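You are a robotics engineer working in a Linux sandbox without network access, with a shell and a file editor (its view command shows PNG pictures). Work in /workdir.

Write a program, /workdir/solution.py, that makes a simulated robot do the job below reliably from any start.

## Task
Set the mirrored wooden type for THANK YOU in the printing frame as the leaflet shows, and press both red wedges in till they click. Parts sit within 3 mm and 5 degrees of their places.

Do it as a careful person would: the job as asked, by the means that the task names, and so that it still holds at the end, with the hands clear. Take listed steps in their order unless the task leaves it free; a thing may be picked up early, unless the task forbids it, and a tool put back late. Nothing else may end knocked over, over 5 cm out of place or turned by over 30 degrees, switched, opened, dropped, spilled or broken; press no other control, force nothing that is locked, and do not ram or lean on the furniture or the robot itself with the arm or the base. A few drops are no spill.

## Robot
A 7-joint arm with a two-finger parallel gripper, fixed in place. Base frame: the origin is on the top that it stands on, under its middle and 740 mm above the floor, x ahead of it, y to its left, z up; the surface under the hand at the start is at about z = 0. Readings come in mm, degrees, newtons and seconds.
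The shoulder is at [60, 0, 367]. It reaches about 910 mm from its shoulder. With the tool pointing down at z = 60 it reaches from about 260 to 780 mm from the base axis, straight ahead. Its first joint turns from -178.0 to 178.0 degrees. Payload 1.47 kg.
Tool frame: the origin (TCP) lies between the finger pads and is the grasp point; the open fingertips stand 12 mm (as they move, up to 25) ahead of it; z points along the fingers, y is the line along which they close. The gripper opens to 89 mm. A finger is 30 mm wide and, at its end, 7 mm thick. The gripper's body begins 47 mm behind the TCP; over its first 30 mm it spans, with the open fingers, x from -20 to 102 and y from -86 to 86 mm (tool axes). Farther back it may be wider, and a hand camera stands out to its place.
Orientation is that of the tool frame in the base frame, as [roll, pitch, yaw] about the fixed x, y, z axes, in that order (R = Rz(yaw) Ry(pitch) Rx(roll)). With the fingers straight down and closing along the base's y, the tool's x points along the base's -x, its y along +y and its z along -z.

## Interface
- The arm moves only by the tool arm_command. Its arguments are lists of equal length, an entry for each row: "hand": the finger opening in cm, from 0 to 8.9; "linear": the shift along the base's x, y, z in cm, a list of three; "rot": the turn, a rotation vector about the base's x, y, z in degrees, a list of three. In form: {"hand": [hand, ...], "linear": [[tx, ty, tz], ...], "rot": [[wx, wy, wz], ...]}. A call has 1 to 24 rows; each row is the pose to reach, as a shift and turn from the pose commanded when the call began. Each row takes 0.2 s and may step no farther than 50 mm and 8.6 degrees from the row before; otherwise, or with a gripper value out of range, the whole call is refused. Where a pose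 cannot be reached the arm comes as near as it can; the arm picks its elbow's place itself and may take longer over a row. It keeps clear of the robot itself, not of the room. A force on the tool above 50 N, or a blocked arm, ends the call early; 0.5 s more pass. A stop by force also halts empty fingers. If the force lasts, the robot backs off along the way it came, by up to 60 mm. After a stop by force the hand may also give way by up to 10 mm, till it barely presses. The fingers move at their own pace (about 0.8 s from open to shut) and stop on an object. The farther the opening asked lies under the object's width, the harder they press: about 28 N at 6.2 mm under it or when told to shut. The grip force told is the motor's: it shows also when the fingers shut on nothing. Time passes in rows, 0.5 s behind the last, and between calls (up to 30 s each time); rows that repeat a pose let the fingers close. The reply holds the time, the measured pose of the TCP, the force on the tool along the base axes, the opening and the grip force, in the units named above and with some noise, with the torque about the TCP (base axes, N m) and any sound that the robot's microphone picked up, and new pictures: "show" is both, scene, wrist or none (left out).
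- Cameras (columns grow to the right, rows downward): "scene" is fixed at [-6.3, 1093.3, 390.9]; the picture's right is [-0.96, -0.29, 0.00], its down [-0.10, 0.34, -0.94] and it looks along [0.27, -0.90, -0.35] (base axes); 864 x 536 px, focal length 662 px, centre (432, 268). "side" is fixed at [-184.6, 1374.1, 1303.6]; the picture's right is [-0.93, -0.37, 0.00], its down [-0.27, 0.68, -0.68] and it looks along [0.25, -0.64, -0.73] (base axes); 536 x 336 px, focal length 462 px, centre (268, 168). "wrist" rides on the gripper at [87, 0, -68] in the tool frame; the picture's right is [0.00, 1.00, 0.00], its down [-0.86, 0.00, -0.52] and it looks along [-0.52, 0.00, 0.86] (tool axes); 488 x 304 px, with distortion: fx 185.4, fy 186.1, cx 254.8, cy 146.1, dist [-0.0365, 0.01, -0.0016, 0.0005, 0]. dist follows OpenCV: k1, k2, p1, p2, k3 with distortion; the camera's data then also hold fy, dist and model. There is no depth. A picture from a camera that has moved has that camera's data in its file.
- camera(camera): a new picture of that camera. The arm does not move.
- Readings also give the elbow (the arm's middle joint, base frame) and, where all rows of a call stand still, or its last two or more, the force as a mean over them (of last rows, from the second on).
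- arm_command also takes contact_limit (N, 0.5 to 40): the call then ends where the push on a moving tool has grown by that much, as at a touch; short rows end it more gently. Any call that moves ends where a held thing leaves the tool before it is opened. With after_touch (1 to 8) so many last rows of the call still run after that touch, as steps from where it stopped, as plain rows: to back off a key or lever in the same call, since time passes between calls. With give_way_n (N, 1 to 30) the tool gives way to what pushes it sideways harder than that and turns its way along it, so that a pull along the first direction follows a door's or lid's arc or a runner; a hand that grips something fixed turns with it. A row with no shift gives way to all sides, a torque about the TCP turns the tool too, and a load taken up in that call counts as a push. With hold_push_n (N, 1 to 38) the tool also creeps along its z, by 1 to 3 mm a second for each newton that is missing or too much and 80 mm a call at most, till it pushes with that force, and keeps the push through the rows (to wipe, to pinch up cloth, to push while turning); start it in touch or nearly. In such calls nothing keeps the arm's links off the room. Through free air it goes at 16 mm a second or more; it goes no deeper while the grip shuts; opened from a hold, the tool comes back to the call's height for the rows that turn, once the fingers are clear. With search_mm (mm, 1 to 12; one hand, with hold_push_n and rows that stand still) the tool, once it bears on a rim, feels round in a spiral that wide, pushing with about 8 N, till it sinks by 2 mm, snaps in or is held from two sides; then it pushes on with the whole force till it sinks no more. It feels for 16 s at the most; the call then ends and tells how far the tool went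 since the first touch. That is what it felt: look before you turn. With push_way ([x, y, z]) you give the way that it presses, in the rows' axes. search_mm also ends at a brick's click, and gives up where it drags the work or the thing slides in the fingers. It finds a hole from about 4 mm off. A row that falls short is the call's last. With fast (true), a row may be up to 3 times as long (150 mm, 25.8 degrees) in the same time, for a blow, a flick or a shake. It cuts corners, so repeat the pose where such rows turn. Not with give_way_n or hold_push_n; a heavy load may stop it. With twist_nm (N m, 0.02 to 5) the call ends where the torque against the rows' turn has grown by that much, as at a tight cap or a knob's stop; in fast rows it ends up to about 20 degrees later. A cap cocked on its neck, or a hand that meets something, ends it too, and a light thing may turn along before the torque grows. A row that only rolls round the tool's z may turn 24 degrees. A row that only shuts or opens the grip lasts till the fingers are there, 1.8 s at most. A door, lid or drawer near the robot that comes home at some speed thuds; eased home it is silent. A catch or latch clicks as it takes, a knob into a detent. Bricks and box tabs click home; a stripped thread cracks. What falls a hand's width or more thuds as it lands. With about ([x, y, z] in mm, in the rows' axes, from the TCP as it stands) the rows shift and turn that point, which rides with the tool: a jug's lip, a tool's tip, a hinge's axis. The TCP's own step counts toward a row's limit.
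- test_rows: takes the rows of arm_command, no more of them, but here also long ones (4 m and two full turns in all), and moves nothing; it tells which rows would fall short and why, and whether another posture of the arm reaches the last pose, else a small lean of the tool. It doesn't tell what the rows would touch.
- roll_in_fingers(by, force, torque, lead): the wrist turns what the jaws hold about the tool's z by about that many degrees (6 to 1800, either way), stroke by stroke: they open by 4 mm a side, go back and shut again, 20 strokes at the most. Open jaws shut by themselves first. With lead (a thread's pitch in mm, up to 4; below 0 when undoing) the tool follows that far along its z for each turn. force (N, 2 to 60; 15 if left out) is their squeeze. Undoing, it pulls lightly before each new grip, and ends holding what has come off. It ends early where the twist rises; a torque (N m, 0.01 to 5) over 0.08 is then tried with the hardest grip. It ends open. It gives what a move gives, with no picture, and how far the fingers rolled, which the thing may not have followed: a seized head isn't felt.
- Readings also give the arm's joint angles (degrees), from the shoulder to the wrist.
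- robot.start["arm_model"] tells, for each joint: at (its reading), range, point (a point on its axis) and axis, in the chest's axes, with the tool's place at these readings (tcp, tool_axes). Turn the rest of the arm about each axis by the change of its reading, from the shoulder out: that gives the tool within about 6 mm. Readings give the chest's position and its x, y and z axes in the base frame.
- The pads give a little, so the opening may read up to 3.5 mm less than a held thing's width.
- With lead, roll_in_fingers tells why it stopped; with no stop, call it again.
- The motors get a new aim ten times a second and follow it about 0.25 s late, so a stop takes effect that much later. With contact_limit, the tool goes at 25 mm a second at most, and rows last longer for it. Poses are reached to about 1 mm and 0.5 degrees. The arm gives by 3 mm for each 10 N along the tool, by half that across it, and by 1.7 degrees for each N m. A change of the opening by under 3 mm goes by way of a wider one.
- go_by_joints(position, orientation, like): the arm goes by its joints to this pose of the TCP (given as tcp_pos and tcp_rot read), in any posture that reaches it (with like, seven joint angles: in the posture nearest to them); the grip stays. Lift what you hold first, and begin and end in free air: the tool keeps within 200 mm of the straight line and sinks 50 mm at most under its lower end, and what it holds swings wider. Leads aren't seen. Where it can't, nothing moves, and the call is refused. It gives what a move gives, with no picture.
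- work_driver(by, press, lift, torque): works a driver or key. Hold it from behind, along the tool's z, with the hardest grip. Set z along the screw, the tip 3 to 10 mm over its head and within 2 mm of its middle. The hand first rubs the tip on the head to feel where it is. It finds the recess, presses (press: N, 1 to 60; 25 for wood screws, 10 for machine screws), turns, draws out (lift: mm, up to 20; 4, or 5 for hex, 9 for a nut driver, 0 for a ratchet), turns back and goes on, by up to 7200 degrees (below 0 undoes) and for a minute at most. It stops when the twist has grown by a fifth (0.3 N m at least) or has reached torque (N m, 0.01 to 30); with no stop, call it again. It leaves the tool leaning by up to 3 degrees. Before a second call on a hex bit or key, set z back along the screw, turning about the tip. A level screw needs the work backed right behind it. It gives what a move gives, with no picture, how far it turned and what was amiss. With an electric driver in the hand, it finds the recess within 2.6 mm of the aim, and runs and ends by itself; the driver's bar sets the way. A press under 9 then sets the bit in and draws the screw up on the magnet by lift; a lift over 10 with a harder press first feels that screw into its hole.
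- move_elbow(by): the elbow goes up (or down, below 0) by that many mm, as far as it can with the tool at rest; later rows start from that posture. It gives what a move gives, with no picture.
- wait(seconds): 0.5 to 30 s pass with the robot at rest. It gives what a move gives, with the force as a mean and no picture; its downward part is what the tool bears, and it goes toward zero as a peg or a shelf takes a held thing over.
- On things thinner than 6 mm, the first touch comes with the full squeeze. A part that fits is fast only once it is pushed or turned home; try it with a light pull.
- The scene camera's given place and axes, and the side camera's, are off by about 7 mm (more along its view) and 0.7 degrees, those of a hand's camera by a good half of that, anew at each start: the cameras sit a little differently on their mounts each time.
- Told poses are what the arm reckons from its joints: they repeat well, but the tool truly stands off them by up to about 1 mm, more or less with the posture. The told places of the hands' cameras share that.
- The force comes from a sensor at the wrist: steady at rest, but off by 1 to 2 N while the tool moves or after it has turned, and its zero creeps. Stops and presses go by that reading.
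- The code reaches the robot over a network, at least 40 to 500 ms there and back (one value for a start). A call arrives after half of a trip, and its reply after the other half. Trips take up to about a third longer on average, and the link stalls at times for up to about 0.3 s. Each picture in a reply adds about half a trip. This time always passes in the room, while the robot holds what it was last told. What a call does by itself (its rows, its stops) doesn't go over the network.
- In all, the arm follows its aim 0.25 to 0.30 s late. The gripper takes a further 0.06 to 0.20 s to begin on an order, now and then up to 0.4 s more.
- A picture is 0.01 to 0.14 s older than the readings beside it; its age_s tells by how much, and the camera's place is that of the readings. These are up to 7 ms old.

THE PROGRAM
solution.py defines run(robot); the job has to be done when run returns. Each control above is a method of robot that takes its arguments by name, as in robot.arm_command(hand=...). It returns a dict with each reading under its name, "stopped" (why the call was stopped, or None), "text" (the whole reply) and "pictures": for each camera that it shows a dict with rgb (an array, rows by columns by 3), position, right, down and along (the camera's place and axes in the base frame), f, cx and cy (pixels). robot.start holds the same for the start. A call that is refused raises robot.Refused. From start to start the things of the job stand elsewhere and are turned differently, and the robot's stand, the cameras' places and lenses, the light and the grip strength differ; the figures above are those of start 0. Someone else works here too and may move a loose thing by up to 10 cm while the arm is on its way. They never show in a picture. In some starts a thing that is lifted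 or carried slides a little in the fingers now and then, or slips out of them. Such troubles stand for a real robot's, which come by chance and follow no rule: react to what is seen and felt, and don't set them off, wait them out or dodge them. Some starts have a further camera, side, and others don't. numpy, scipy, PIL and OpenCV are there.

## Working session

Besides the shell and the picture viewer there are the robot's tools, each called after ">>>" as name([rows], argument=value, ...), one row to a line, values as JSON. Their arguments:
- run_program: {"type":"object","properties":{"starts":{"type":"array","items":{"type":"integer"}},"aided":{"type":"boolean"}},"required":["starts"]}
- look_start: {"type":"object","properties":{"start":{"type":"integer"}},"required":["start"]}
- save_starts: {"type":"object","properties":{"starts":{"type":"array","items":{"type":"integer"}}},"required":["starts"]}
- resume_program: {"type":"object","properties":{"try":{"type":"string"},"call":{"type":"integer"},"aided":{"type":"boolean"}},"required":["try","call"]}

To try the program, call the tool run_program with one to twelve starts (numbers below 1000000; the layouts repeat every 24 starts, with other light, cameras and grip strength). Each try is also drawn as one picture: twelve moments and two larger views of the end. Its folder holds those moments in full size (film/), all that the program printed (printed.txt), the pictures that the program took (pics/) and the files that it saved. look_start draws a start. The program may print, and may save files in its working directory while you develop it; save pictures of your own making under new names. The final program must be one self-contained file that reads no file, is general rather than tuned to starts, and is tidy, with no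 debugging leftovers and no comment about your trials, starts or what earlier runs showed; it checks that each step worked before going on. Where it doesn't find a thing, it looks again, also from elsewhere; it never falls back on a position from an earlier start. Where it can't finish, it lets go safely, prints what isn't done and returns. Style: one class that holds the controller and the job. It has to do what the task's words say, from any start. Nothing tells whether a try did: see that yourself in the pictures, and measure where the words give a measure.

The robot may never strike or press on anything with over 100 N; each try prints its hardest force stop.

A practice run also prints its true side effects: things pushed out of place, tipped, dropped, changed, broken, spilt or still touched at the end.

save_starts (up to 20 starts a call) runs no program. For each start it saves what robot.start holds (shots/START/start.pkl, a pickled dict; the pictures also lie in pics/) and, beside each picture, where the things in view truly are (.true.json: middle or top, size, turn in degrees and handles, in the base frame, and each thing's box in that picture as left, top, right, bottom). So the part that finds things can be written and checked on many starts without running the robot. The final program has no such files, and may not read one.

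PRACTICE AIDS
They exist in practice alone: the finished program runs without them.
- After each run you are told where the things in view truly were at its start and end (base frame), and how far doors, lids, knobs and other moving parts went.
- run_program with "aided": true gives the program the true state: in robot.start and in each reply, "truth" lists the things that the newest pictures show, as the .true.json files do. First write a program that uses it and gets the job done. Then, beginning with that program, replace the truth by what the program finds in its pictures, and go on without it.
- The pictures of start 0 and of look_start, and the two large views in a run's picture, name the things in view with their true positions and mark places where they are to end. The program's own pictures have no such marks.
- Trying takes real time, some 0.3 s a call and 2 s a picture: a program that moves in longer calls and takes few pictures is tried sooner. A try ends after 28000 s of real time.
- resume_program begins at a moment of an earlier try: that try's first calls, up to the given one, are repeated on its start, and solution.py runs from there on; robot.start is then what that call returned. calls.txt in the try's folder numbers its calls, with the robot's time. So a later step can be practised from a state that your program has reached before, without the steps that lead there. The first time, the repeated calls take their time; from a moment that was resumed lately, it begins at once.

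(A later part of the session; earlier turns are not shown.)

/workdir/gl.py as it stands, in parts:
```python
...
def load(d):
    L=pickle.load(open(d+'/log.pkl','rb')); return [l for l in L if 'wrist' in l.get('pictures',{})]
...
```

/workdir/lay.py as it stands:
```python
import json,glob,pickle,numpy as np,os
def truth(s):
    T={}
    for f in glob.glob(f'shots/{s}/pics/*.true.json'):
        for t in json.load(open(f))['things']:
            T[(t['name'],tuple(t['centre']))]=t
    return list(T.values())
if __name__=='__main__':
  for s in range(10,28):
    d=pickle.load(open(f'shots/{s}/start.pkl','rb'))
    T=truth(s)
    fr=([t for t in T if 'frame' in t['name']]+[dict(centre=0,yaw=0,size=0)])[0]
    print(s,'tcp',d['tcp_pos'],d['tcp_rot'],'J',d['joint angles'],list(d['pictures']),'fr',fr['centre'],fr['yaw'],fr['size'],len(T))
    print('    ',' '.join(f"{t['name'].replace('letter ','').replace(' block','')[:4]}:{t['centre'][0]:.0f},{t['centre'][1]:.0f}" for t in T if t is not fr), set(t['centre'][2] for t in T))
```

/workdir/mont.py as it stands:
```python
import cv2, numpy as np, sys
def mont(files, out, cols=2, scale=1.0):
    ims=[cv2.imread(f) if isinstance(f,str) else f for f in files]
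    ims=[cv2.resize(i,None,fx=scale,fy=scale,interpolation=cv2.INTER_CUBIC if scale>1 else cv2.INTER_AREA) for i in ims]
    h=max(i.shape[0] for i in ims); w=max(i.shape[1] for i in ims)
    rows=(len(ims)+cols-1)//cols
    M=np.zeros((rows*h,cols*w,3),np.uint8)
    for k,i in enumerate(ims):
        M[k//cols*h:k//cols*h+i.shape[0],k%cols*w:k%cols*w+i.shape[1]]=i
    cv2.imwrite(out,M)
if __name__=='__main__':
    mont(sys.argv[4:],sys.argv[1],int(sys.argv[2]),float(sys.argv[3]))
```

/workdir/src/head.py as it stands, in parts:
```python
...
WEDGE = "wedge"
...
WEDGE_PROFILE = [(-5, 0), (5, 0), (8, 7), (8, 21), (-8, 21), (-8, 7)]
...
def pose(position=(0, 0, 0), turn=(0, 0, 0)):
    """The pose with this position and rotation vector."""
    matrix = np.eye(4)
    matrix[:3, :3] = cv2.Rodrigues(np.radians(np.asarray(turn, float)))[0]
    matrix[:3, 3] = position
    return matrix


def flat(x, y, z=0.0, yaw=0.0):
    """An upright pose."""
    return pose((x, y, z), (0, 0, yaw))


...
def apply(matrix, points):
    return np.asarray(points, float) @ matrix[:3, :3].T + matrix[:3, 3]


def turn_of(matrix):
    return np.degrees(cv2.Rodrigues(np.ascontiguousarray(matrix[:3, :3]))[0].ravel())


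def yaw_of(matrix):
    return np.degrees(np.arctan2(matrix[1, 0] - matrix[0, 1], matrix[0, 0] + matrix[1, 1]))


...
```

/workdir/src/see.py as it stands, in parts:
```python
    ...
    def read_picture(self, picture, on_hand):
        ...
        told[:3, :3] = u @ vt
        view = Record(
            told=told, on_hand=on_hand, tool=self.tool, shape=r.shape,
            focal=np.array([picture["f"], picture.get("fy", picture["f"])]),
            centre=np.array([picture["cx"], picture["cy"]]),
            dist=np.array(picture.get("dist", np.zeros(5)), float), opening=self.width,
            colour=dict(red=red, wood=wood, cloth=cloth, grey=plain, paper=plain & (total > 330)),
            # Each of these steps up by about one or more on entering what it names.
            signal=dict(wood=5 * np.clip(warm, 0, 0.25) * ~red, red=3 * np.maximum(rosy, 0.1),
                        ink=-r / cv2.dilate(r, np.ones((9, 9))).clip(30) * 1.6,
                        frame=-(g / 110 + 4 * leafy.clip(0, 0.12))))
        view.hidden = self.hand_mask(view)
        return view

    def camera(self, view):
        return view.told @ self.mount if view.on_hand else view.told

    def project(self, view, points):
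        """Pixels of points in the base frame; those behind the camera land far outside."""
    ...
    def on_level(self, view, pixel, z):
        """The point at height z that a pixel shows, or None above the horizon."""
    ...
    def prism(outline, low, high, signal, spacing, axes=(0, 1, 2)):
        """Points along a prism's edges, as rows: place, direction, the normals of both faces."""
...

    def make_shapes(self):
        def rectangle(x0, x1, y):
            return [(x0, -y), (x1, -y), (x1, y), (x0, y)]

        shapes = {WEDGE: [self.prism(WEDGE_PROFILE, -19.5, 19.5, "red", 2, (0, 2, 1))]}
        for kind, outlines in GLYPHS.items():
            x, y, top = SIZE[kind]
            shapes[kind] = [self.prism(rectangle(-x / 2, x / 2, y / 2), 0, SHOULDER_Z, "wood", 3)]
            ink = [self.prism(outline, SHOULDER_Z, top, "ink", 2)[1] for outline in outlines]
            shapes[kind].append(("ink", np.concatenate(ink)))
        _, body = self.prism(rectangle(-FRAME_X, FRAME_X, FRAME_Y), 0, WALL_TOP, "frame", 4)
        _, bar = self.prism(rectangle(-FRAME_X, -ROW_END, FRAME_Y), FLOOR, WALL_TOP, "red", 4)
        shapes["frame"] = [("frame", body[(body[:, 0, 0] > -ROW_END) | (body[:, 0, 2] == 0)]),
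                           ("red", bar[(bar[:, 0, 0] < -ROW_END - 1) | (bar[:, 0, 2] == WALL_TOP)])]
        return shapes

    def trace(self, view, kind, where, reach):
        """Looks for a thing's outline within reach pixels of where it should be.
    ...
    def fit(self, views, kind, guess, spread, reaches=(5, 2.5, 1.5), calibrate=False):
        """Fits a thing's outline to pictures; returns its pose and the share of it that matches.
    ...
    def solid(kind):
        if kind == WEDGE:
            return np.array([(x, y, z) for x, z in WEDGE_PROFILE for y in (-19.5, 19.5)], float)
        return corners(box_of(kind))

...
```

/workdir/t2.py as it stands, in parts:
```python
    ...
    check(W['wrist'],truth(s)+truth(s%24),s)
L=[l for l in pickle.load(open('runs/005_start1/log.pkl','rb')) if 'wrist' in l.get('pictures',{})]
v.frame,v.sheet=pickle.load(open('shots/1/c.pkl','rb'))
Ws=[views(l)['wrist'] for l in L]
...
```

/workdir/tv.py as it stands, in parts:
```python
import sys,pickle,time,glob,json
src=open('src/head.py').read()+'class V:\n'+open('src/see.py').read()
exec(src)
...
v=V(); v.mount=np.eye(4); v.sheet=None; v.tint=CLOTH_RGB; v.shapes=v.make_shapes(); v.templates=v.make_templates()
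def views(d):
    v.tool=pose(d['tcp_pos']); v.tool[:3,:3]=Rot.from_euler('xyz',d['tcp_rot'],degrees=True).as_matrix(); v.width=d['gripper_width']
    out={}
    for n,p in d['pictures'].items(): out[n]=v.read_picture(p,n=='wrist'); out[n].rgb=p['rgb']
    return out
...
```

View /workdir/start0/pics/000_scene.png

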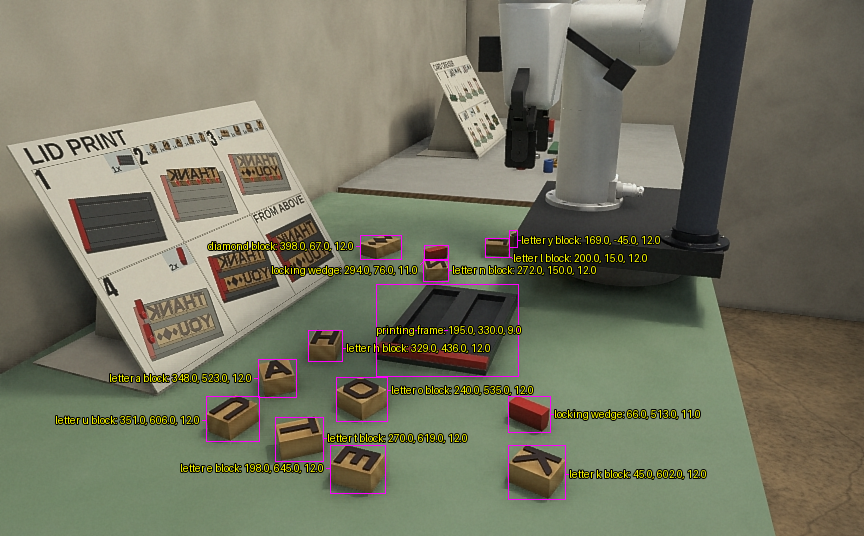

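```bash
cd /workdir; cat > t4.py <<'E'
exec(open('tv.py').read())
L=[l for l in pickle.load(open('runs/005_start1/log.pkl','rb')) if 'wrist' in l.get('pictures',{})]
v.frame,v.sheet=pickle.load(open('shots/1/c.pkl','rb'))
v.mount=pose([2.01,3.94,2.06],[-.32,-.05,-.18]); v.frame=flat(420,245)
T=[t for t in truth(1)+truth(25) if 'wedge' in t['name']]
print(T)
ims=[]
for i in range(len(L)):
    w=views(L[i])['wrist']
    for t in T[:2]:
        P=flat(*t['centre'][:2],0,t['yaw'])
        c=v.project(w,apply(P,[[0,0,11]]))[0]
        if not(30<c[0]<458 and 30<c[1]<274): continue
        d=norm(v.camera(w)[:3,3]-P[:3,3])
        if d>330: continue
        half=32;k=6
        x0,y0=int(c[0])-half,int(c[1])-half
        pad=cv2.copyMakeBorder(w.rgb[...,::-1],200,200,200,200,cv2.BORDER_CONSTANT)
        im=cv2.resize(pad[y0+200:y0+200+2*half,x0+200:x0+200+2*half],None,fx=k,fy=k,interpolation=cv2.INTER_CUBIC)
        for p in v.project(w,apply(P,v.solid(WEDGE))): cv2.circle(im,tuple(int(round(a)) for a in (p-(x0,y0)+.5)*k-.5),2,(255,255,0),-1)
        cv2.putText(im,f'{i} d{d:.0f}',(3,15),0,.5,(255,255,255))
        ims.append(im)
print(len(ims))
mont(ims[:12],'v/a.png',4,1)
E
python3 t4.py
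```

```text
[{'name': 'locking wedge', 'centre': [555.0, 418.0, 11.0], 'size': [16.0, 39.0, 21.0], 'yaw': -10.0, 'tilt': 0, 'foot_top_z': [0.0, 21.0], 'box': [572, 318, 607, 342]}, {'name': 'locking wedge', 'centre': [357.0, 361.0, 11.0], 'size': [16.0, 39.0, 21.0], 'yaw': -18.0, 'tilt': 0, 'foot_top_z': [0.0, 21.0], 'box': [450, 269, 480, 289]}, {'name': 'locking wedge', 'centre': [555.0, 418.0, 11.0], 'size': [16.0, 39.0, 21.0], 'yaw': -10.0, 'tilt': 0, 'foot_top_z': [0.0, 21.0], 'box': [558, 339, 592, 364]}, {'name': 'locking wedge', 'centre': [357.0, 361.0, 11.0], 'size': [16.0, 39.0, 21.0], 'yaw': -18.0, 'tilt': 0, 'foot_top_z': [0.0, 21.0], 'box': [443, 289, 471, 308]}]
14
```

View /workdir/v/a.png

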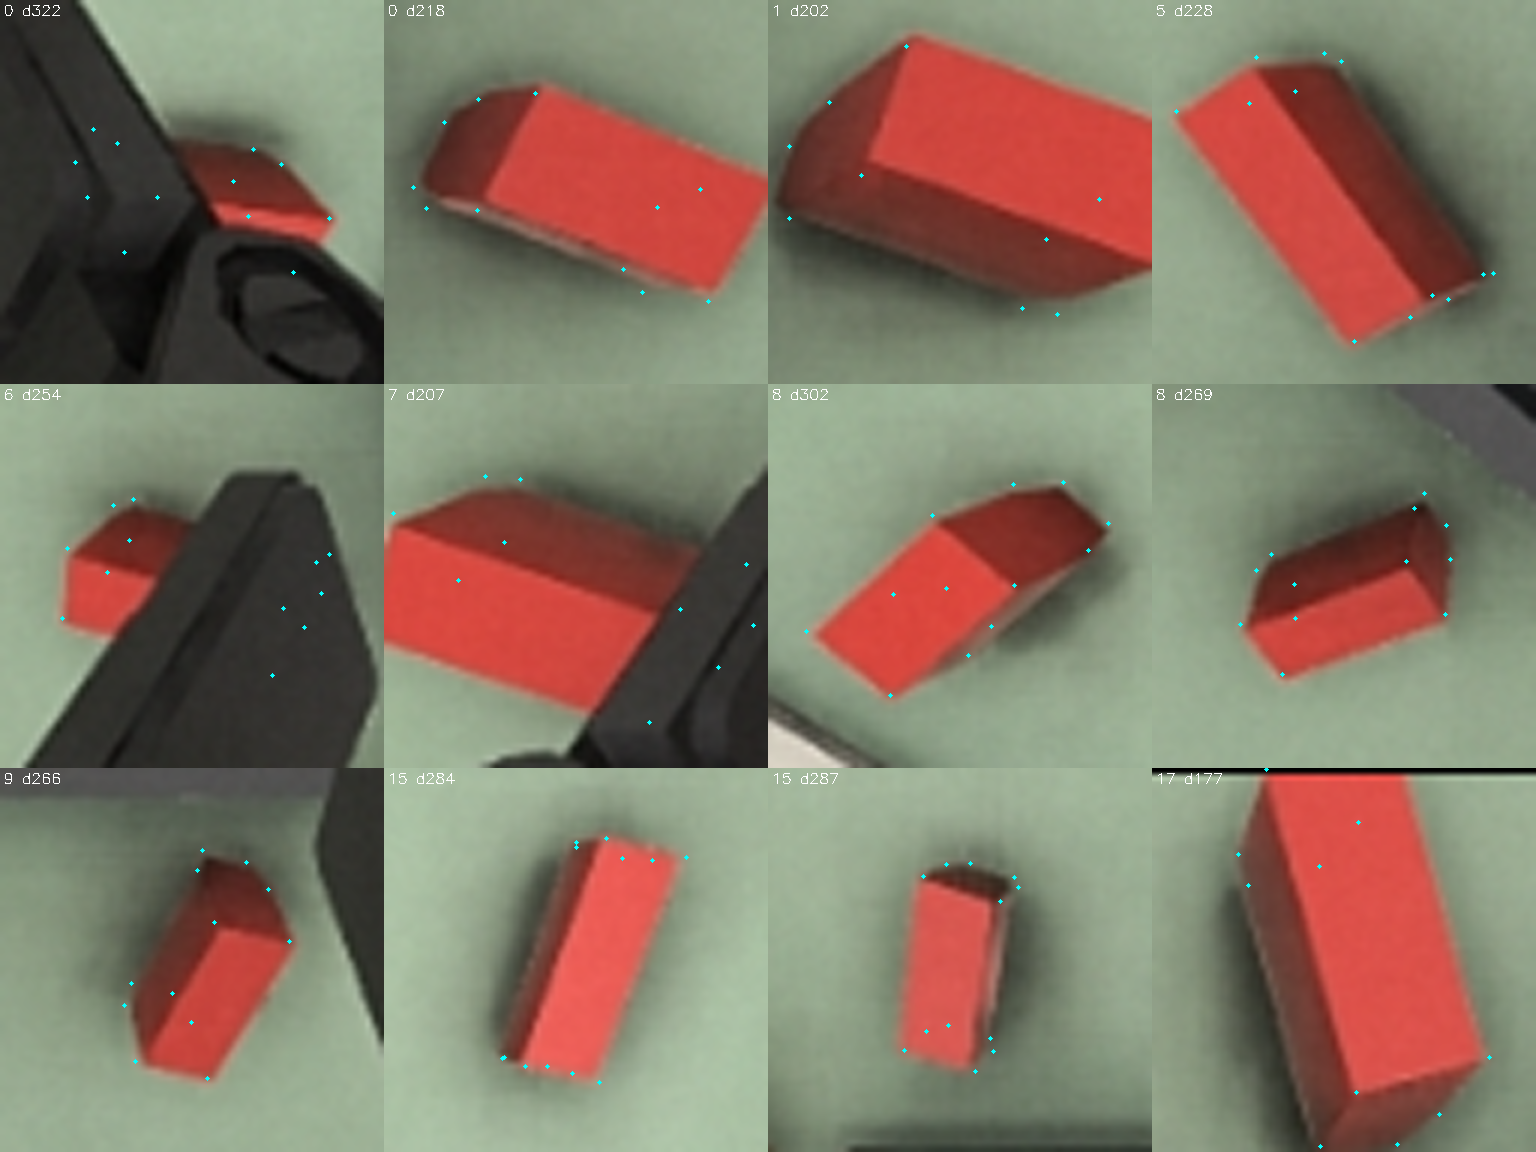

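```bash
cd /workdir; python3 - <<'E'
s=open('src/see.py').read()
s=s.replace('''red=3 * np.maximum(rosy, 0.1),''','''red=(r - g) / 120,''')
s=s.replace('''        shapes = {WEDGE: [self.prism(WEDGE_PROFILE, -19.5, 19.5, "red", 2, (0, 2, 1))]}
''','''        shapes = {WEDGE: [self.face(rectangle(-WW, WW, WL), WZ, "red", 2)]}
''')
s=s.replace('''    def make_shapes(self):''','''    def face(self, outline, z, signal, spacing):
        """Points round a level face, in the form that prism gives, to be seen from any side."""
        rows = self.prism(outline, z - 1, z, signal, spacing)[1]
        rows = rows[rows[:, 3, 2] > 0.5]
        side, up = rows[:, 2].copy(), 1000 * rows[:, 3]
        rows[:, 2], rows[:, 3] = side + up, side - up
        return signal, rows

    def make_shapes(self):''')
open('src/see.py','w').write(s)
E
cat > t5.py <<'E'
WW,WL,WZ=8,19.5,21
exec(open('tv.py').read())
L=[l for l in pickle.load(open('runs/005_start1/log.pkl','rb')) if 'wrist' in l.get('pictures',{})]
v.frame,v.sheet=pickle.load(open('shots/1/c.pkl','rb'))
Ws=[views(l)['wrist'] for l in L]
f,q=v.fit([Ws[i] for i in (0,2,5,8,11,12,13,15)],'frame',v.frame,(20,20,0,0,0,3),(16,8,4,2,1.5),True); print(f[:2,3],yaw_of(f),q,v.mount[:3,3],turn_of(v.mount)); v.frame=f
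Ws=[views(l)['wrist'] for l in L]
T=[t for t in truth(1)+truth(25) if 'wedge' in t['name']][:2]
for t in T:
    P=flat(*t['centre'][:2],0,t['yaw'])
    use=[]
    for i,w in enumerate(Ws):
        p,q=v.fit([w],WEDGE,P,(3,3,0,0,0,6),(3,2,1.5))
        if q>.3: print(i,p[:2,3],round(yaw_of(p),1),round(q,2),round(norm(v.camera(w)[:3,3]-P[:3,3]))); use.append(w)
    p,q=v.fit(use,WEDGE,P,(3,3,3,0,0,6),(3,2,1.5)); print('all',p[:3,3],yaw_of(p),q)
    # residual per side in mm
    R={}
    for w in use:
        hit,n=v.trace(w,WEDGE,p,1.5)
        for h in hit:
            g=apply(inv(p),v.on_level(w,h[3:5],p[2,3]+WZ))
            if abs(abs(h[0])-WW)<.01: R.setdefault(('x',np.sign(h[0])),[]).append(g[0])
            else: R.setdefault(('y',np.sign(h[1])),[]).append(g[1])
    print({k:round(float(np.median(a)),2) for k,a in R.items()})
E
python3 t5.py
```

```text
[419.39 245.11] -0.012002604106554673 0.8479938271604939 [2.07 4.45 2.42] [-0.17 -0.06 -0.2 ]
2 [554.45 418.5 ] -10.5 0.8 287
8 [553.79 418.37] -10.1 0.98 302
11 [554.55 417.89] -10.0 1.0 398
14 [552.86 419.48] -9.7 1.0 416
15 [553.66 418.25] -10.4 1.0 284
20 [553.53 418.12] -10.3 1.0 196
22 [554.23 417.39] -9.7 0.97 237
all [553.8  418.27  -0.23] -9.623271189981395 0.976401179941003
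{('y', np.float64(-1.0)): -19.54, ('x', np.float64(1.0)): 8.14, ('x', np.float64(-1.0)): -8.12, ('y', np.float64(1.0)): 19.59}
0 [356.12 361.33] -18.3 0.98 218
1 [355.53 361.58] -18.1 0.96 202
3 [355.72 360.37] -18.4 0.87 203
5 [355.54 360.72] -18.3 0.93 227
7 [355.64 360.91] -18.7 0.97 206
8 [355.94 361.26] -18.2 0.98 269
9 [356.06 361.23] -18.9 0.96 265
11 [356.83 360.99] -18.6 0.96 456
12 [356.22 360.69] -18.8 0.98 428
14 [355.88 362.04] -17.7 1.0 448
15 [356.06 361.09] -18.1 1.0 287
17 [356.12 360.64] -18.2 1.0 177
18 [356.47 360.71] -18.3 1.0 213
19 [355.93 360.81] -18.8 0.47 174
all [355.99 360.79   0.4 ] -18.185280674177253 0.9583952451708767
{('y', np.float64(-1.0)): -19.42, ('x', np.float64(1.0)): 8.07, ('y', np.float64(1.0)): 19.76, ('x', np.float64(-1.0)): -8.02}
```

```bash
cd /workdir; python3 - <<'E'
import pickle,numpy as np
from lay import truth
for s in range(24):
    d=pickle.load(open(f'shots/{s}/start.pkl','rb'))
    T=truth(s)
    fr=([t for t in T if 'frame' in t['name']]+[dict(centre=0,yaw=0,size=0)])[0]
    print(s,d['tcp_pos'],d['tcp_rot'],'J',d['joint angles'],len(d['pictures']),'fr',fr['centre'],fr['yaw'])
print(d['arm_model']); print({k:v for k,v in d.items() if k not in('pictures','arm_model')})
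L=pickle.load(open('runs/006_start0/log.pkl','rb'))
for l in L:
    if 'snap' in l['text']: print({k:v for k,v in l.items() if k not in ('pictures','truth')})
E
cat runs/006_start0/printed.txt | cut -c1-260 | head -120
```

```text
0 [104.7, 356.6, 251.7] [179.9, 0.3, -180.0] J [76.6, -15.4, 6.3, 146.2, 1.8, 49.1, -98.5] 3 fr [195.0, 330.0, 9.0] -90.0
1 [477.7, 238.6, 279.9] [-180.0, 0.0, -180.0] J [9.4, 5.4, 20.8, 119.0, -2.3, 56.0, -148.5] 3 fr [420.0, 245.0, 9.0] 0.0
2 [10.7, 447.8, 245.8] [180.0, 0.0, 179.9] J [91.0, 2.4, 5.4, 128.4, -0.3, 49.2, -83.4] 3 fr [145.0, 380.0, 9.0] -90.0
3 [149.4, 363.8, 246.9] [-179.9, -0.1, 179.9] J [69.8, -11.8, 6.3, 143.5, 1.8, 48.3, -105.2] 3 fr [95.0, 430.0, 9.0] -90.0
4 [332.0, 394.0, 281.4] [-180.0, 0.0, 180.0] J [50.0, 4.6, 5.5, 119.4, -0.5, 56.1, -124.3] 3 fr [442.0, 237.0, 9.0] -135.0
5 [506.5, -170.4, 256.5] [180.0, 0.1, 179.9] J [-3.4, 6.5, -17.9, 121.7, 2.6, 52.1, 157.3] 3 fr [371.0, 25.0, 9.0] -135.0
6 [493.9, 203.5, 280.6] [179.9, 0.0, 179.9] J [8.9, 4.9, 16.6, 119.4, -1.6, 56.0, -153.6] 3 fr [245.0, 330.0, 9.0] -90.0
7 [23.9, 523.4, 240.2] [-180.0, 0.0, 179.9] J [87.9, 15.9, 6.5, 111.8, -2.3, 52.4, -84.4] 3 fr [245.0, 280.0, 9.0] -90.0
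8 [223.0, 391.2, 277.7] [-179.9, 0.0, 179.9] J [60.1, -5.3, 7.2, 131.3, 0.8, 54.0, -113.1] 3 fr [95.0, 430.0, 9.0] -90.0
9 [-12.8, 509.4, 276.5] [-179.9, -0.1, 179.8] J [91.9, 11.4, 6.7, 111.5, -1.5, 57.3, -80.6] 3 fr [95.0, 530.0, 9.0] -90.0
10 [-153.2, 437.3, 271.0] [179.9, 0.0, -180.0] J [95.1, 7.1, 21.6, 118.6, -3.2, 54.8, -61.6] 3 fr 0 0
11 [315.8, 375.4, 278.3] [-180.0, 0.0, 179.9] J [50.0, 0.3, 5.7, 125.1, 0.0, 54.7, -124.2] 3 fr [442.0, 95.0, 9.0] -135.0
12 [409.5, -225.4, 279.7] [180.0, 0.0, 180.0] J [-40.4, -7.0, 7.4, 132.7, 1.1, 54.2, 146.3] 3 fr [430.0, -245.0, 9.0] -180.0
13 [245.9, 265.6, 327.8] [-179.9, 0.0, 179.9] J [47.9, -28.9, 6.3, 143.7, 3.3, 65.2, -127.8] 3 fr [371.0, 166.0, 9.0] -135.0
14 [315.8, 388.8, 273.4] [180.0, 0.0, -180.0] J [49.8, 2.7, 7.0, 123.0, -0.4, 54.3, -123.0] 3 fr [230.0, 378.0, 9.0] -135.0
15 [261.6, 332.0, 296.6] [-180.0, 0.0, 180.0] J [52.4, -13.6, 6.0, 136.4, 1.7, 57.1, -122.6] 3 fr [371.0, 237.0, 9.0] -135.0
16 [35.0, 431.4, 241.2] [-180.0, 0.2, -179.6] J [87.6, -0.4, 5.8, 132.6, -0.2, 47.9, -86.9] 3 fr [145.0, 480.0, 9.0] -90.0
17 [521.3, -115.6, 239.1] [-180.0, 0.0, 180.0] J [-119.1, -49.5, 91.3, 119.3, 53.7, 70.5, 128.5] 3 fr [371.0, 166.0, 9.0] -135.0
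18 [129.9, 465.2, 281.4] [-180.0, 0.0, 180.0] J [76.1, 3.0, 5.4, 121.2, -0.3, 55.8, -98.3] 3 fr [245.0, 280.0, 9.0] -90.0
19 [224.1, 320.5, 292.7] [180.0, 0.0, 180.0] J [55.5, -19.1, 7.0, 142.0, 2.7, 57.0, -119.3] 3 fr [245.0, 280.0, 9.0] -90.0
20 [397.0, 317.3, 280.8] [-180.0, 0.0, 180.0] J [36.8, 1.7, 6.5, 122.9, -0.2, 55.4, -136.6] 3 fr [520.0, 245.0, 9.0] 0.0
21 [452.7, -95.3, 344.8] [-180.0, 0.0, -180.0] J [-100.8, -50.6, 65.8, 124.2, 45.1, 84.6, 128.6] 3 fr [280.0, -245.0, 9.0] -180.0
22 [390.9, 168.5, 296.7] [-180.0, 0.0, 180.0] J [57.7, -19.4, -28.9, 139.3, -10.9, 58.3, -144.0] 3 fr [520.0, 145.0, 9.0] 0.0
23 [437.9, 140.8, 313.1] [180.0, -0.1, -179.9] J [96.2, -33.7, -66.1, 129.8, -33.0, 68.9, -132.7] 3 fr [371.0, 25.0, 9.0] -135.0
{'at': [96.23, -33.75, -66.14, 129.83, -32.95, 68.94, -132.69], 'range': [[-175.0, 175.0], [-116.0, 118.0], [-175.0, 175.0], [-3.0, 181.0], [-175.0, 175.0], [-95.0, 178.0], [-175.0, 175.0]], 'point': [[60.0, 0.0, 0.0], [60.0, 0.0, 0.0], [77.7, -161.8, 243.7], [123.5, -139.0, 255.5], [386.7, 84.9, 192.8], [386.7, 84.9, 192.8], [438.0, 140.8, 95.8]], 'axis': [[0.0, 0.0, 1.0], [-0.9941, -0.1086, 0.0], [0.0603, -0.5523, 0.8315], [-0.4848, 0.712, 0.508], [0.6315, 0.6868, -0.3599], [-0.736, 0.677, 0.0007], [-0.001, -0.0001, -1.0]], 'slides': [False, False, False, False, False, False, False], 'tcp': [437.9, 140.8, -54.0], 'tool_axes': [[-1.0, -0.0014, 0.001], [-0.0014, 1.0, 0.0], [-0.001, -0.0001, -1.0]]}
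{'stopped': None, 'text': 't: 0.0\ntcp_pos: [437.9, 140.8, 313.1]\ntcp_rot: [180.0, -0.1, -179.9]\nforce: [0.0, 0.0, 0.0]\ntorque: [0.0, 0.0, 0.0]\ngripper_width: 88.7\nfinger_force: 0.0\njoint angles: [96.2, -33.7, -66.1, 129.8, -33.0, 68.9, -132.7]\nelbow: [123.0, -138.9, 622.1]\nchest position: [-0.0, -0.1, 366.9]\nchest axes: [[1.0, 0.0, 0.0], [0.0, 1.0, 0.0], [0.0, 0.0, 1.0]]', 't': 0.0, 'tcp_pos': [437.9, 140.8, 313.1], 'tcp_rot': [180.0, -0.1, -179.9], 'force': [0.0, 0.0, 0.0], 'torque': [0.0, 0.0, 0.0], 'gripper_width': 88.7, 'finger_force': 0.0, 'joint angles': [96.2, -33.7, -66.1, 129.8, -33.0, 68.9, -132.7], 'elbow': [123.0, -138.9, 622.1], 'chest position': [-0.0, -0.1, 366.9], 'chest axes': [[1.0, 0.0, 0.0], [0.0, 1.0, 0.0], [0.0, 0.0, 1.0]]}
{'stopped': "stopped in row 14: the force on the tool changed by as much as was asked; the commanded pose now lies on the row's line, as far along as the tool got", 'text': "t: 71.2\ntcp_pos: [228.2, 420.9, 45.6]\ntcp_rot: [179.9, 0.4, 90.2]\nforce: [-0.5, 0.5, 0.6]\ntorque: [-0.09, -0.08, 0.0]\ngripper_width: 38.8\nfinger_force: 27.4\njoint angles: [49.3, 32.4, 16.2, 129.4, -25.0, 21.4, -3.6]\nelbow: [179.1, 161.2, 587.2]\njoints allow a turn about the tool's z of: [240.0, -200.0]\nchest position: [0.1, 0.1, 367.0]\nchest axes: [[1.0, 0.0, 0.0], [0.0, 1.0, 0.0], [0.0, 0.0, 1.0]]\nheard: snap\nstopped in row 14: the force on the tool changed by as much as was asked; the commanded pose now lies on the row's line, as far along as the tool got", 't': 71.2, 'tcp_pos': [228.2, 420.9, 45.6], 'tcp_rot': [179.9, 0.4, 90.2], 'force': [-0.5, 0.5, 0.6], 'torque': [-0.09, -0.08, 0.0], 'gripper_width': 38.8, 'finger_force': 27.4, 'joint angles': [49.3, 32.4, 16.2, 129.4, -25.0, 21.4, -3.6], 'elbow': [179.1, 161.2, 587.2], "joints allow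 a turn about the tool's z of": [240.0, -200.0], 'chest position': [0.1, 0.1, 367.0], 'chest axes': [[1.0, 0.0, 0.0], [0.0, 1.0, 0.0], [0.0, 0.0, 1.0]], 'heard': 'snap', 'stopped in row 14': "the force on the tool changed by as much as was asked; the commanded pose now lies on the row's line, as far along as the tool got"}
1 t 3.8 [349.5, 101.2, 119.8] [-179.9, 0.2, 90.3] F [0.8, -1.6, 2.3] w 88.8 0.1 None [34.9, -2.3, -16.1, 162.2, -2.5, 20.2, -69.1]
2 t 6.9 [329.6, -45.3, 120.3] [179.9, -0.4, -0.4] F [0.7, -2.0, 2.7] w 88.8 0.1 None [8.3, -8.6, -20.5, 168.9, -9.2, 19.0, -2.9]
TEST [169, -45, 35] {'stopped': None, 'text': "would fall short: row 1 (row 1: the arm would meet the robot's body; short by 26.0 mm and 0.0 degrees; no clear posture reaches the last pose from here; it does with the tool turned by [0.0, 15.0, 0.0] degrees abo
TEST [169, -45, 35] {'stopped': None, 'text': 'every row is in reach', 'every row is in reach': '', 'truth': [{'name': 'letter t block', 'centre': [270.0, 619.0, 12.0], 'size': [30.0, 40.0, 23.0], 'yaw': 126.0, 'tilt': 0, 'foot_top_z': [0.0, 23.0]}, {'name': '
TEST [169, -45, 35] {'stopped': None, 'text': 'every row is in reach', 'every row is in reach': '', 'truth': [{'name': 'letter t block', 'centre': [270.0, 619.0, 12.0], 'size': [30.0, 40.0, 23.0], 'yaw': 126.0, 'tilt': 0, 'foot_top_z': [0.0, 23.0]}, {'name': '
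TEST [169, -45, 35] {'stopped': None, 'text': 'every row is in reach', 'every row is in reach': '', 'truth': [{'name': 'letter t block', 'centre': [270.0, 619.0, 12.0], 'size': [30.0, 40.0, 23.0], 'yaw': 126.0, 'tilt': 0, 'foot_top_z': [0.0, 23.0]}, {'name': '
TEST [330, -45, 120] {'stopped': None, 'text': 'every row is in reach', 'every row is in reach': '', 'truth': [{'name': 'letter t block', 'centre': [270.0, 619.0, 12.0], 'size': [30.0, 40.0, 23.0], 'yaw': 126.0, 'tilt': 0, 'foot_top_z': [0.0, 23.0]}, {'name': 
TEST [850, -45, 35] {'stopped': None, 'text': 'every row is in reach', 'every row is in reach': '', 'truth': [{'name': 'letter t block', 'centre': [270.0, 619.0, 12.0], 'size': [30.0, 40.0, 23.0], 'yaw': 126.0, 'tilt': 0, 'foot_top_z': [0.0, 23.0]}, {'name': '
t: 10.6
tcp_pos: [330.1, -45.3, 120.3]
tcp_rot: [179.8, -0.4, -0.2]
force: [1.2, -2.0, 3.0]
torque: [0.22, 0.19, 0.05]
gripper_width: 88.8
finger_force: 0.0
joint angles: [8.2, -8.6, -20.4, 168.9, -9.5, 19.0, -2.7]
elbow: [68.1, -17.1, 663.9]
out of reach, approached as far as the arm can: row 1
chest position: [0.1, 0.1, 367.0]
chest axes: [[1.0, 0.0, 0.0], [0.0, 1.0, 0.0], [0.0, 0.0, 1.0]]
t: 13.1
tcp_pos: [301.4, 199.1, 120.2]
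tcp_rot: [180.0, -0.2, 59.9]
force: [0.7, -1.7, 2.9]
torque: [0.18, 0.1, 0.04]
gripper_width: 88.8
finger_force: 0.0
joint angles: [37.2, -1.5, 2.4, 161.2, 0.4, 20.1, -20.7]
elbow: [94.0, 29.0, 661.1]
chest position: [0.1, 0.1, 367.0]
chest axes: [[1.0, 0.0, 0.0], [0.0, 1.0, 0.0], [0.0, 0.0, 1.0]]
3 t 16.6 [328.2, 436.5, 80.4] [179.9, 0.4, 13.2] F [1.4, -1.7, 3.1] w 56.0 0.2 None [59.2, 32.2, -0.8, 118.1, 1.3, 30.0, 44.2]
4 t 17.9 [328.1, 436.2, 79.1] [179.9, -0.1, 12.7] F [1.2, -2.5, 3.0] w 56.0 0.1 None [59.7, 32.3, -1.2, 118.4, 1.1, 29.3, 45.0]
5 t 19.5 [329.1, 436.5, 35.5] [-179.9, -0.2, 13.3] F [1.4, -1.9, 3.4] w 56.0 0.0 None [59.3, 38.8, -0.8, 116.9, 1.0, 24.1, 44.4]
6 t 20.8 [329.5, 435.5, 35.6] [-180.0, 0.3, 12.8] F [1.0, -1.8, 3.1] w 56.0 0.0 None [58.8, 38.8, -0.6, 116.8, 1.4, 24.6, 44.3]
7 t 22.1 [329.4, 436.4, 34.5] [-179.9, -0.2, 13.3] F [1.3, -1.7, 2.9] w 56.0 0.1 None [59.3, 38.9, -0.8, 116.9, 1.0, 23.9, 44.4]
8 t 23.2 [329.4, 436.5, 34.5] [-179.9, -0.2, 13.3] F [1.3, -1.8, 3.2] w 56.0 0.0 None [59.3, 38.9, -0.8, 116.9, 1.0, 23.9, 44.4]
9 t 25.9 [329.4, 436.5, 34.6] [-179.9, -0.2, 13.3] F [1.2, -2.0, 3.6] w 40.0 27.3 None [59.3, 38.9, -0.9, 116.9, 1.0, 23.9, 44.4]
10 t 27.4 [328.1, 434.6, 74.6] [180.0, -0.2, 13.3] F [0.9, -2.2, 2.7] w 40.0 27.0 None [59.4, 32.7, -1.0, 118.8, 0.8, 28.3, 44.6]
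11 t 30.3 [228.5, 261.1, 75.5] [-179.9, 0.1, 89.6] F [0.8, -2.0, 2.3] w 40.0 27.4 None [38.1, 10.3, 15.3, 160.3, -14.9, 10.3, -21.8]
12 t 31.6 [228.8, 259.7, 55.4] [-179.8, 0.0, 90.2] F [0.8, -1.2, 2.0] w 40.0 27.3 None [42.7, 15.5, 8.9, 159.1, -21.5, 6.1, -17.5]
13 t 33.0 [229.1, 259.9, 56.5] [179.7, -0.1, 90.2] F [0.9, -1.5, 2.0] w 40.0 26.8 None [44.0, 15.1, 7.7, 159.4, -22.3, 5.7, -16.6]
14 t 34.3 [228.2, 259.9, 55.4] [-179.8, 0.0, 89.7] F [0.3, -1.5, 2.6] w 40.0 27.2 None [42.9, 15.4, 8.8, 159.2, -21.4, 6.0, -17.0]
15 t 35.4 [228.2, 259.8, 55.4] [-179.8, 0.0, 89.7] F [0.4, -1.4, 2.6] w 40.0 27.6 None [42.9, 15.4, 8.7, 159.3, -21.4, 6.0, -16.9]
16 t 37.5 [228.2, 260.2, 42.8] [-179.8, 0.0, 89.7] F [0.7, -0.2, -0.5] w 40.0 27.2 None [46.6, 18.8, 4.7, 158.3, -23.7, 3.4, -15.0]
17 t 39.0 [228.2, 260.1, 42.8] [-179.8, 0.0, 89.7] F [0.9, 0.0, -0.6] w 40.0 27.1 None [46.5, 18.8, 4.7, 158.3, -23.7, 3.4, -15.0]
18 t 41.3 [228.2, 256.6, 42.9] [-179.8, -0.1, 89.7] F [-1.6, 0.8, 0.6] w 40.0 26.9 stopped in row 7: the force on the tool changed by as much as was asked; the commanded pose now lies on the row's line, as far along as the tool got [46.2, 18.5, 4.5, 158.9, -24
19 t 43.2 [228.2, 256.1, 43.2] [-179.8, -0.7, 90.0] F [-1.5, 7.7, -2.2] w 40.0 27.2 None [45.8, 18.5, 4.5, 159.3, -24.3, 2.0, -15.8]
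[{'name': 'letter h block', 'centre': [229.0, 256.0, 20.0], 'size': [33.0, 40.0, 23.0], 'yaw': -90.0, 'tilt': 0, 'foot_top_z': [8.0, 32.0]}, {'name': 'printing frame', 'centre': [195.0, 330.0, 9.0], 'size': [209.0, 136.0, 18.0], 'yaw': -90.0, 'tilt': 0, 'foot_
20 t 45.7 [228.2, 256.2, 43.2] [-179.8, -0.7, 90.1] F [-0.3, 0.2, 0.1] w 50.0 0.0 None [45.8, 18.5, 4.5, 159.3, -24.3, 2.0, -15.8]
21 t 47.0 [228.3, 252.4, 82.7] [179.9, -0.2, 90.1] F [0.4, -0.2, -0.4] w 50.0 0.1 None [33.3, 7.5, 19.5, 162.3, -13.2, 10.8, -24.4]
22 t 50.2 [66.0, 513.1, 80.6] [-179.6, 0.1, 66.5] F [0.8, -0.4, 0.0] w 56.0 0.1 None [72.7, 33.6, 16.3, 117.7, -16.8, 30.8, 34.4]
23 t 51.5 [69.6, 521.0, 80.3] [179.7, 0.2, 67.0] F [0.1, -0.5, 0.2] w 56.0 0.0 None [73.1, 34.7, 15.8, 115.5, -17.4, 32.3, 34.1]
24 t 53.0 [68.7, 520.1, 34.3] [-179.9, -0.1, 67.1] F [0.4, -0.3, 0.6] w 56.0 0.0 None [74.8, 41.0, 13.4, 114.5, -19.8, 26.5, 35.7]
25 t 54.4 [68.6, 520.0, 34.5] [-179.9, -0.2, 67.1] F [0.2, -0.3, 0.4] w 56.0 0.1 None [74.8, 41.0, 13.4, 114.5, -19.8, 26.5, 35.7]
26 t 55.7 [69.4, 520.4, 35.6] [179.8, 0.2, 67.1] F [0.4, -0.4, 0.0] w 56.0 0.1 None [74.8, 41.1, 13.5, 114.0, -19.7, 27.4, 35.6]
27 t 56.9 [69.5, 520.4, 35.6] [179.8, 0.2, 67.1] F [0.3, -0.3, 0.1] w 56.0 0.0 None [74.8, 41.0, 13.5, 114.0, -19.7, 27.4, 35.6]
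28 t 59.0 [69.6, 520.4, 35.6] [179.8, 0.2, 67.1] F [0.1, -0.2, 0.2] w 38.8 27.3 None [74.7, 41.0, 13.5, 114.0, -19.6, 27.4, 35.5]
29 t 60.3 [69.1, 519.8, 74.6] [179.8, 0.2, 67.1] F [0.0, -0.2, 0.0] w 38.8 6.5 None [73.1, 35.4, 15.8, 115.6, -17.8, 31.5, 34.3]
30 t 62.3 [228.0, 420.9, 75.3] [-179.8, -0.1, 89.9] F [-1.0, -0.5, 0.0] w 38.8 27.0 None [46.4, 27.4, 19.7, 131.1, -21.6, 24.3, -6.1]
31 t 63.6 [228.9, 419.9, 56.2] [179.9, 0.3, 90.2] F [0.3, -0.1, -0.6] w 38.8 28.1 None [48.2, 30.5, 17.3, 130.2, -24.0, 22.4, -4.5]
32 t 64.9 [228.7, 420.7, 56.4] [-179.9, -0.2, 89.7] F [0.2, 0.0, -0.5] w 38.8 27.4 None [48.0, 30.5, 17.4, 130.4, -23.8, 21.8, -4.3]
33 t 66.2 [227.9, 419.8, 55.3] [179.9, 0.3, 90.2] F [0.6, 0.1, -0.4] w 38.8 27.1 None [48.4, 30.6, 17.2, 130.3, -24.1, 22.2, -4.3]
34 t 67.3 [227.9, 419.7, 55.3] [179.9, 0.3, 90.2] F [0.4, 0.1, -0.3] w 38.8 27.0 None [48.4, 30.6, 17.2, 130.3, -24.1, 22.2, -4.3]
35 t 71.2 [228.2, 420.9, 45.6] [179.9, 0.4, 90.2] F [-0.5, 0.5, 0.6] w 38.8 27.4 stopped in row 14: the force on the tool changed by as much as was asked; the commanded pose now lies on the row's line, as far along as the tool got [49.3, 32.4, 16.2, 129.4, -25
t: 71.2
tcp_pos: [228.2, 420.9, 45.6]
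tcp_rot: [179.9, 0.4, 90.2]
force: [-0.5, 0.5, 0.6]
torque: [-0.09, -0.08, 0.0]
gripper_width: 38.8
finger_force: 27.4
joint angles: [49.3, 32.4, 16.2, 129.4, -25.0, 21.4, -3.6]
elbow: [179.1, 161.2, 587.2]
joints allow a turn about the tool's z of: [240.0, -200.0]
chest position: [0.1, 0.1, 367.0]
chest axes: [[1.0, 0.0, 0.0], [0.0, 1.0, 0.0], [0.0, 0.0, 1.0]]
heard: snap
stopped in row 14: the force on the tool changed by as much as was asked; the commanded pose now lies on the row's line, as far along as the tool got
[{'name': 'locking wedge', 'centre': [294.0, 76.0, 11.0], 'size': [16.0, 39.0, 21.0], 'yaw': -39.0, 'tilt': 0, 'foot_top_z': [0.0, 21.0]}, {'name': 'locking wedge', 'centre': [229.0, 412.0, 19.0], 'size': [16.0, 39.0, 21.0], 'yaw': -90.0, 'tilt': 0, 'foot_top_
36 t 73.3 [228.5, 419.9, 45.3] [-179.9, -0.1, 90.2] F [-0.2, -0.1, 0.0] w 50.0 0.0 None [48.9, 32.2, 16.3, 130.0, -25.0, 20.6, -3.9]
37 t 74.7 [228.8, 420.3, 65.2] [-180.0, -0.1, 90.2] F [-0.1, -0.2, 0.1] w 50.0 0.0 None [47.1, 29.1, 18.6, 130.7, -23.1, 23.1, -5.3]
[{'name': 'locking wedge', 'centre': [294.0, 76.0, 11.0], 'size': [16.0, 39.0, 21.0], 'yaw': -39.0, 'tilt': 0, 'foot_top_z': [0.0, 21.0]}, {'name': 'locking wedge', 'centre': [229.0, 412.0, 19.0], 'size': [16.0, 39.0, 21.0], 'yaw': -90.0, 'tilt': 0, 'foot_top_
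38 t 77.2 [228.8, 420.4, 65.2] [-180.0, -0.1, 90.2] F [-0.1, -0.1, 0.4] w 0.0 22.6 None [47.2, 29.1, 18.5, 130.7, -23.1, 23.1, -5.3]
39 t 81.0 [229.0, 420.6, 53.6] [-180.0, -0.1, 90.2] F [-0.2, -0.3, 0.3] w 0.0 22.4 stopped in row 15: the force on the tool changed by as much as was asked; the commanded pose now lies on the row's line, as far along as the tool got [48.1, 31.0, 17.3, 130.2, -
t: 81.0
tcp_pos: [229.0, 420.6, 53.6]
tcp_rot: [-180.0, -0.1, 90.2]
force: [-0.2, -0.3, 0.3]
torque: [0.0, -0.02, 0.0]
gripper_width: 0.0
finger_force: 22.4
joint angles: [48.1, 31.0, 17.3, 130.2, -24.3, 21.7, -4.4]
elbow: [178.1, 155.0, 591.8]
joints allow a turn about the tool's z of: [240.0, -200.0]
chest position: [0.1, 0.1, 367.0]
chest axes: [[1.0, 0.0, 0.0], [0.0, 1.0, 0.0], [0.0, 0.0, 1.0]]
stopped in row 15: the force on the tool changed by as much as was asked; the commanded pose now lies on the row's line, as far along as the tool got
[229.0, 420.6, 53.5] [-0.7, -1.1, 2.6] [] ['chest position', 'chest axes', 'truth', 'pictures']
[229.0, 420.6, 53.5] [-0.9, -2.2, 5.6] [] ['chest position', 'chest axes', 'truth', 'pictures']
[228.9, 420.6, 53.5] [-1.6, -2.9, 7.7] [] ['chest position', 'chest axes', 'truth', 'pictures']
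[228.8, 420.7, 53.5] [-2.0, -4.2, 10.2] [] ['chest position', 'chest axes', 'truth', 'pictures']
[228.8, 420.9, 53.5] [-2.2, -4.6, 12.6] [] ['chest position', 'chest axes', 'truth', 'pictures']
[228.6, 421.0, 53.5] [-2.5, -6.0, 15.3] [] ['chest position', 'chest axes', 'truth', 'pictures']
[228.6, 421.0, 53.5] [-3.1, -5.2, 16.8] [] ['chest position', 'chest axes', 'truth', 'pictures']
[228.6, 421.0, 53.4] [-3.4, -6.2, 19.0] [] ['chest position', 'chest axes', 'truth', 'pictures']
[228.5, 420.9, 53.4] [-3.7, -7.0, 21.5] [] ['chest position', 'chest axes', 'truth', 'pictures']
[228.6, 420.9, 53.4] [-4.1, -8.0, 24.4] [] ['chest position', 'chest axes', 'truth', 'pictures']
[228.6, 421.1, 53.4] [-4.3, -8.9, 26.7] [] ['chest position', 'chest axes', 'truth', 'pictures']
[228.7, 421.2, 53.4] [-4.6, -9.8, 29.2] [] ['chest position', 'chest axes', 'truth', 'pictures']
40 t 100.7 [228.3, 419.0, 67.7] [-180.0, -0.1, 90.2] F [-0.1, -0.1, -0.3] w 0.0 23.2 None [46.8, 28.6, 18.9, 131.1, -22.9, 23.3, -5.4]
```

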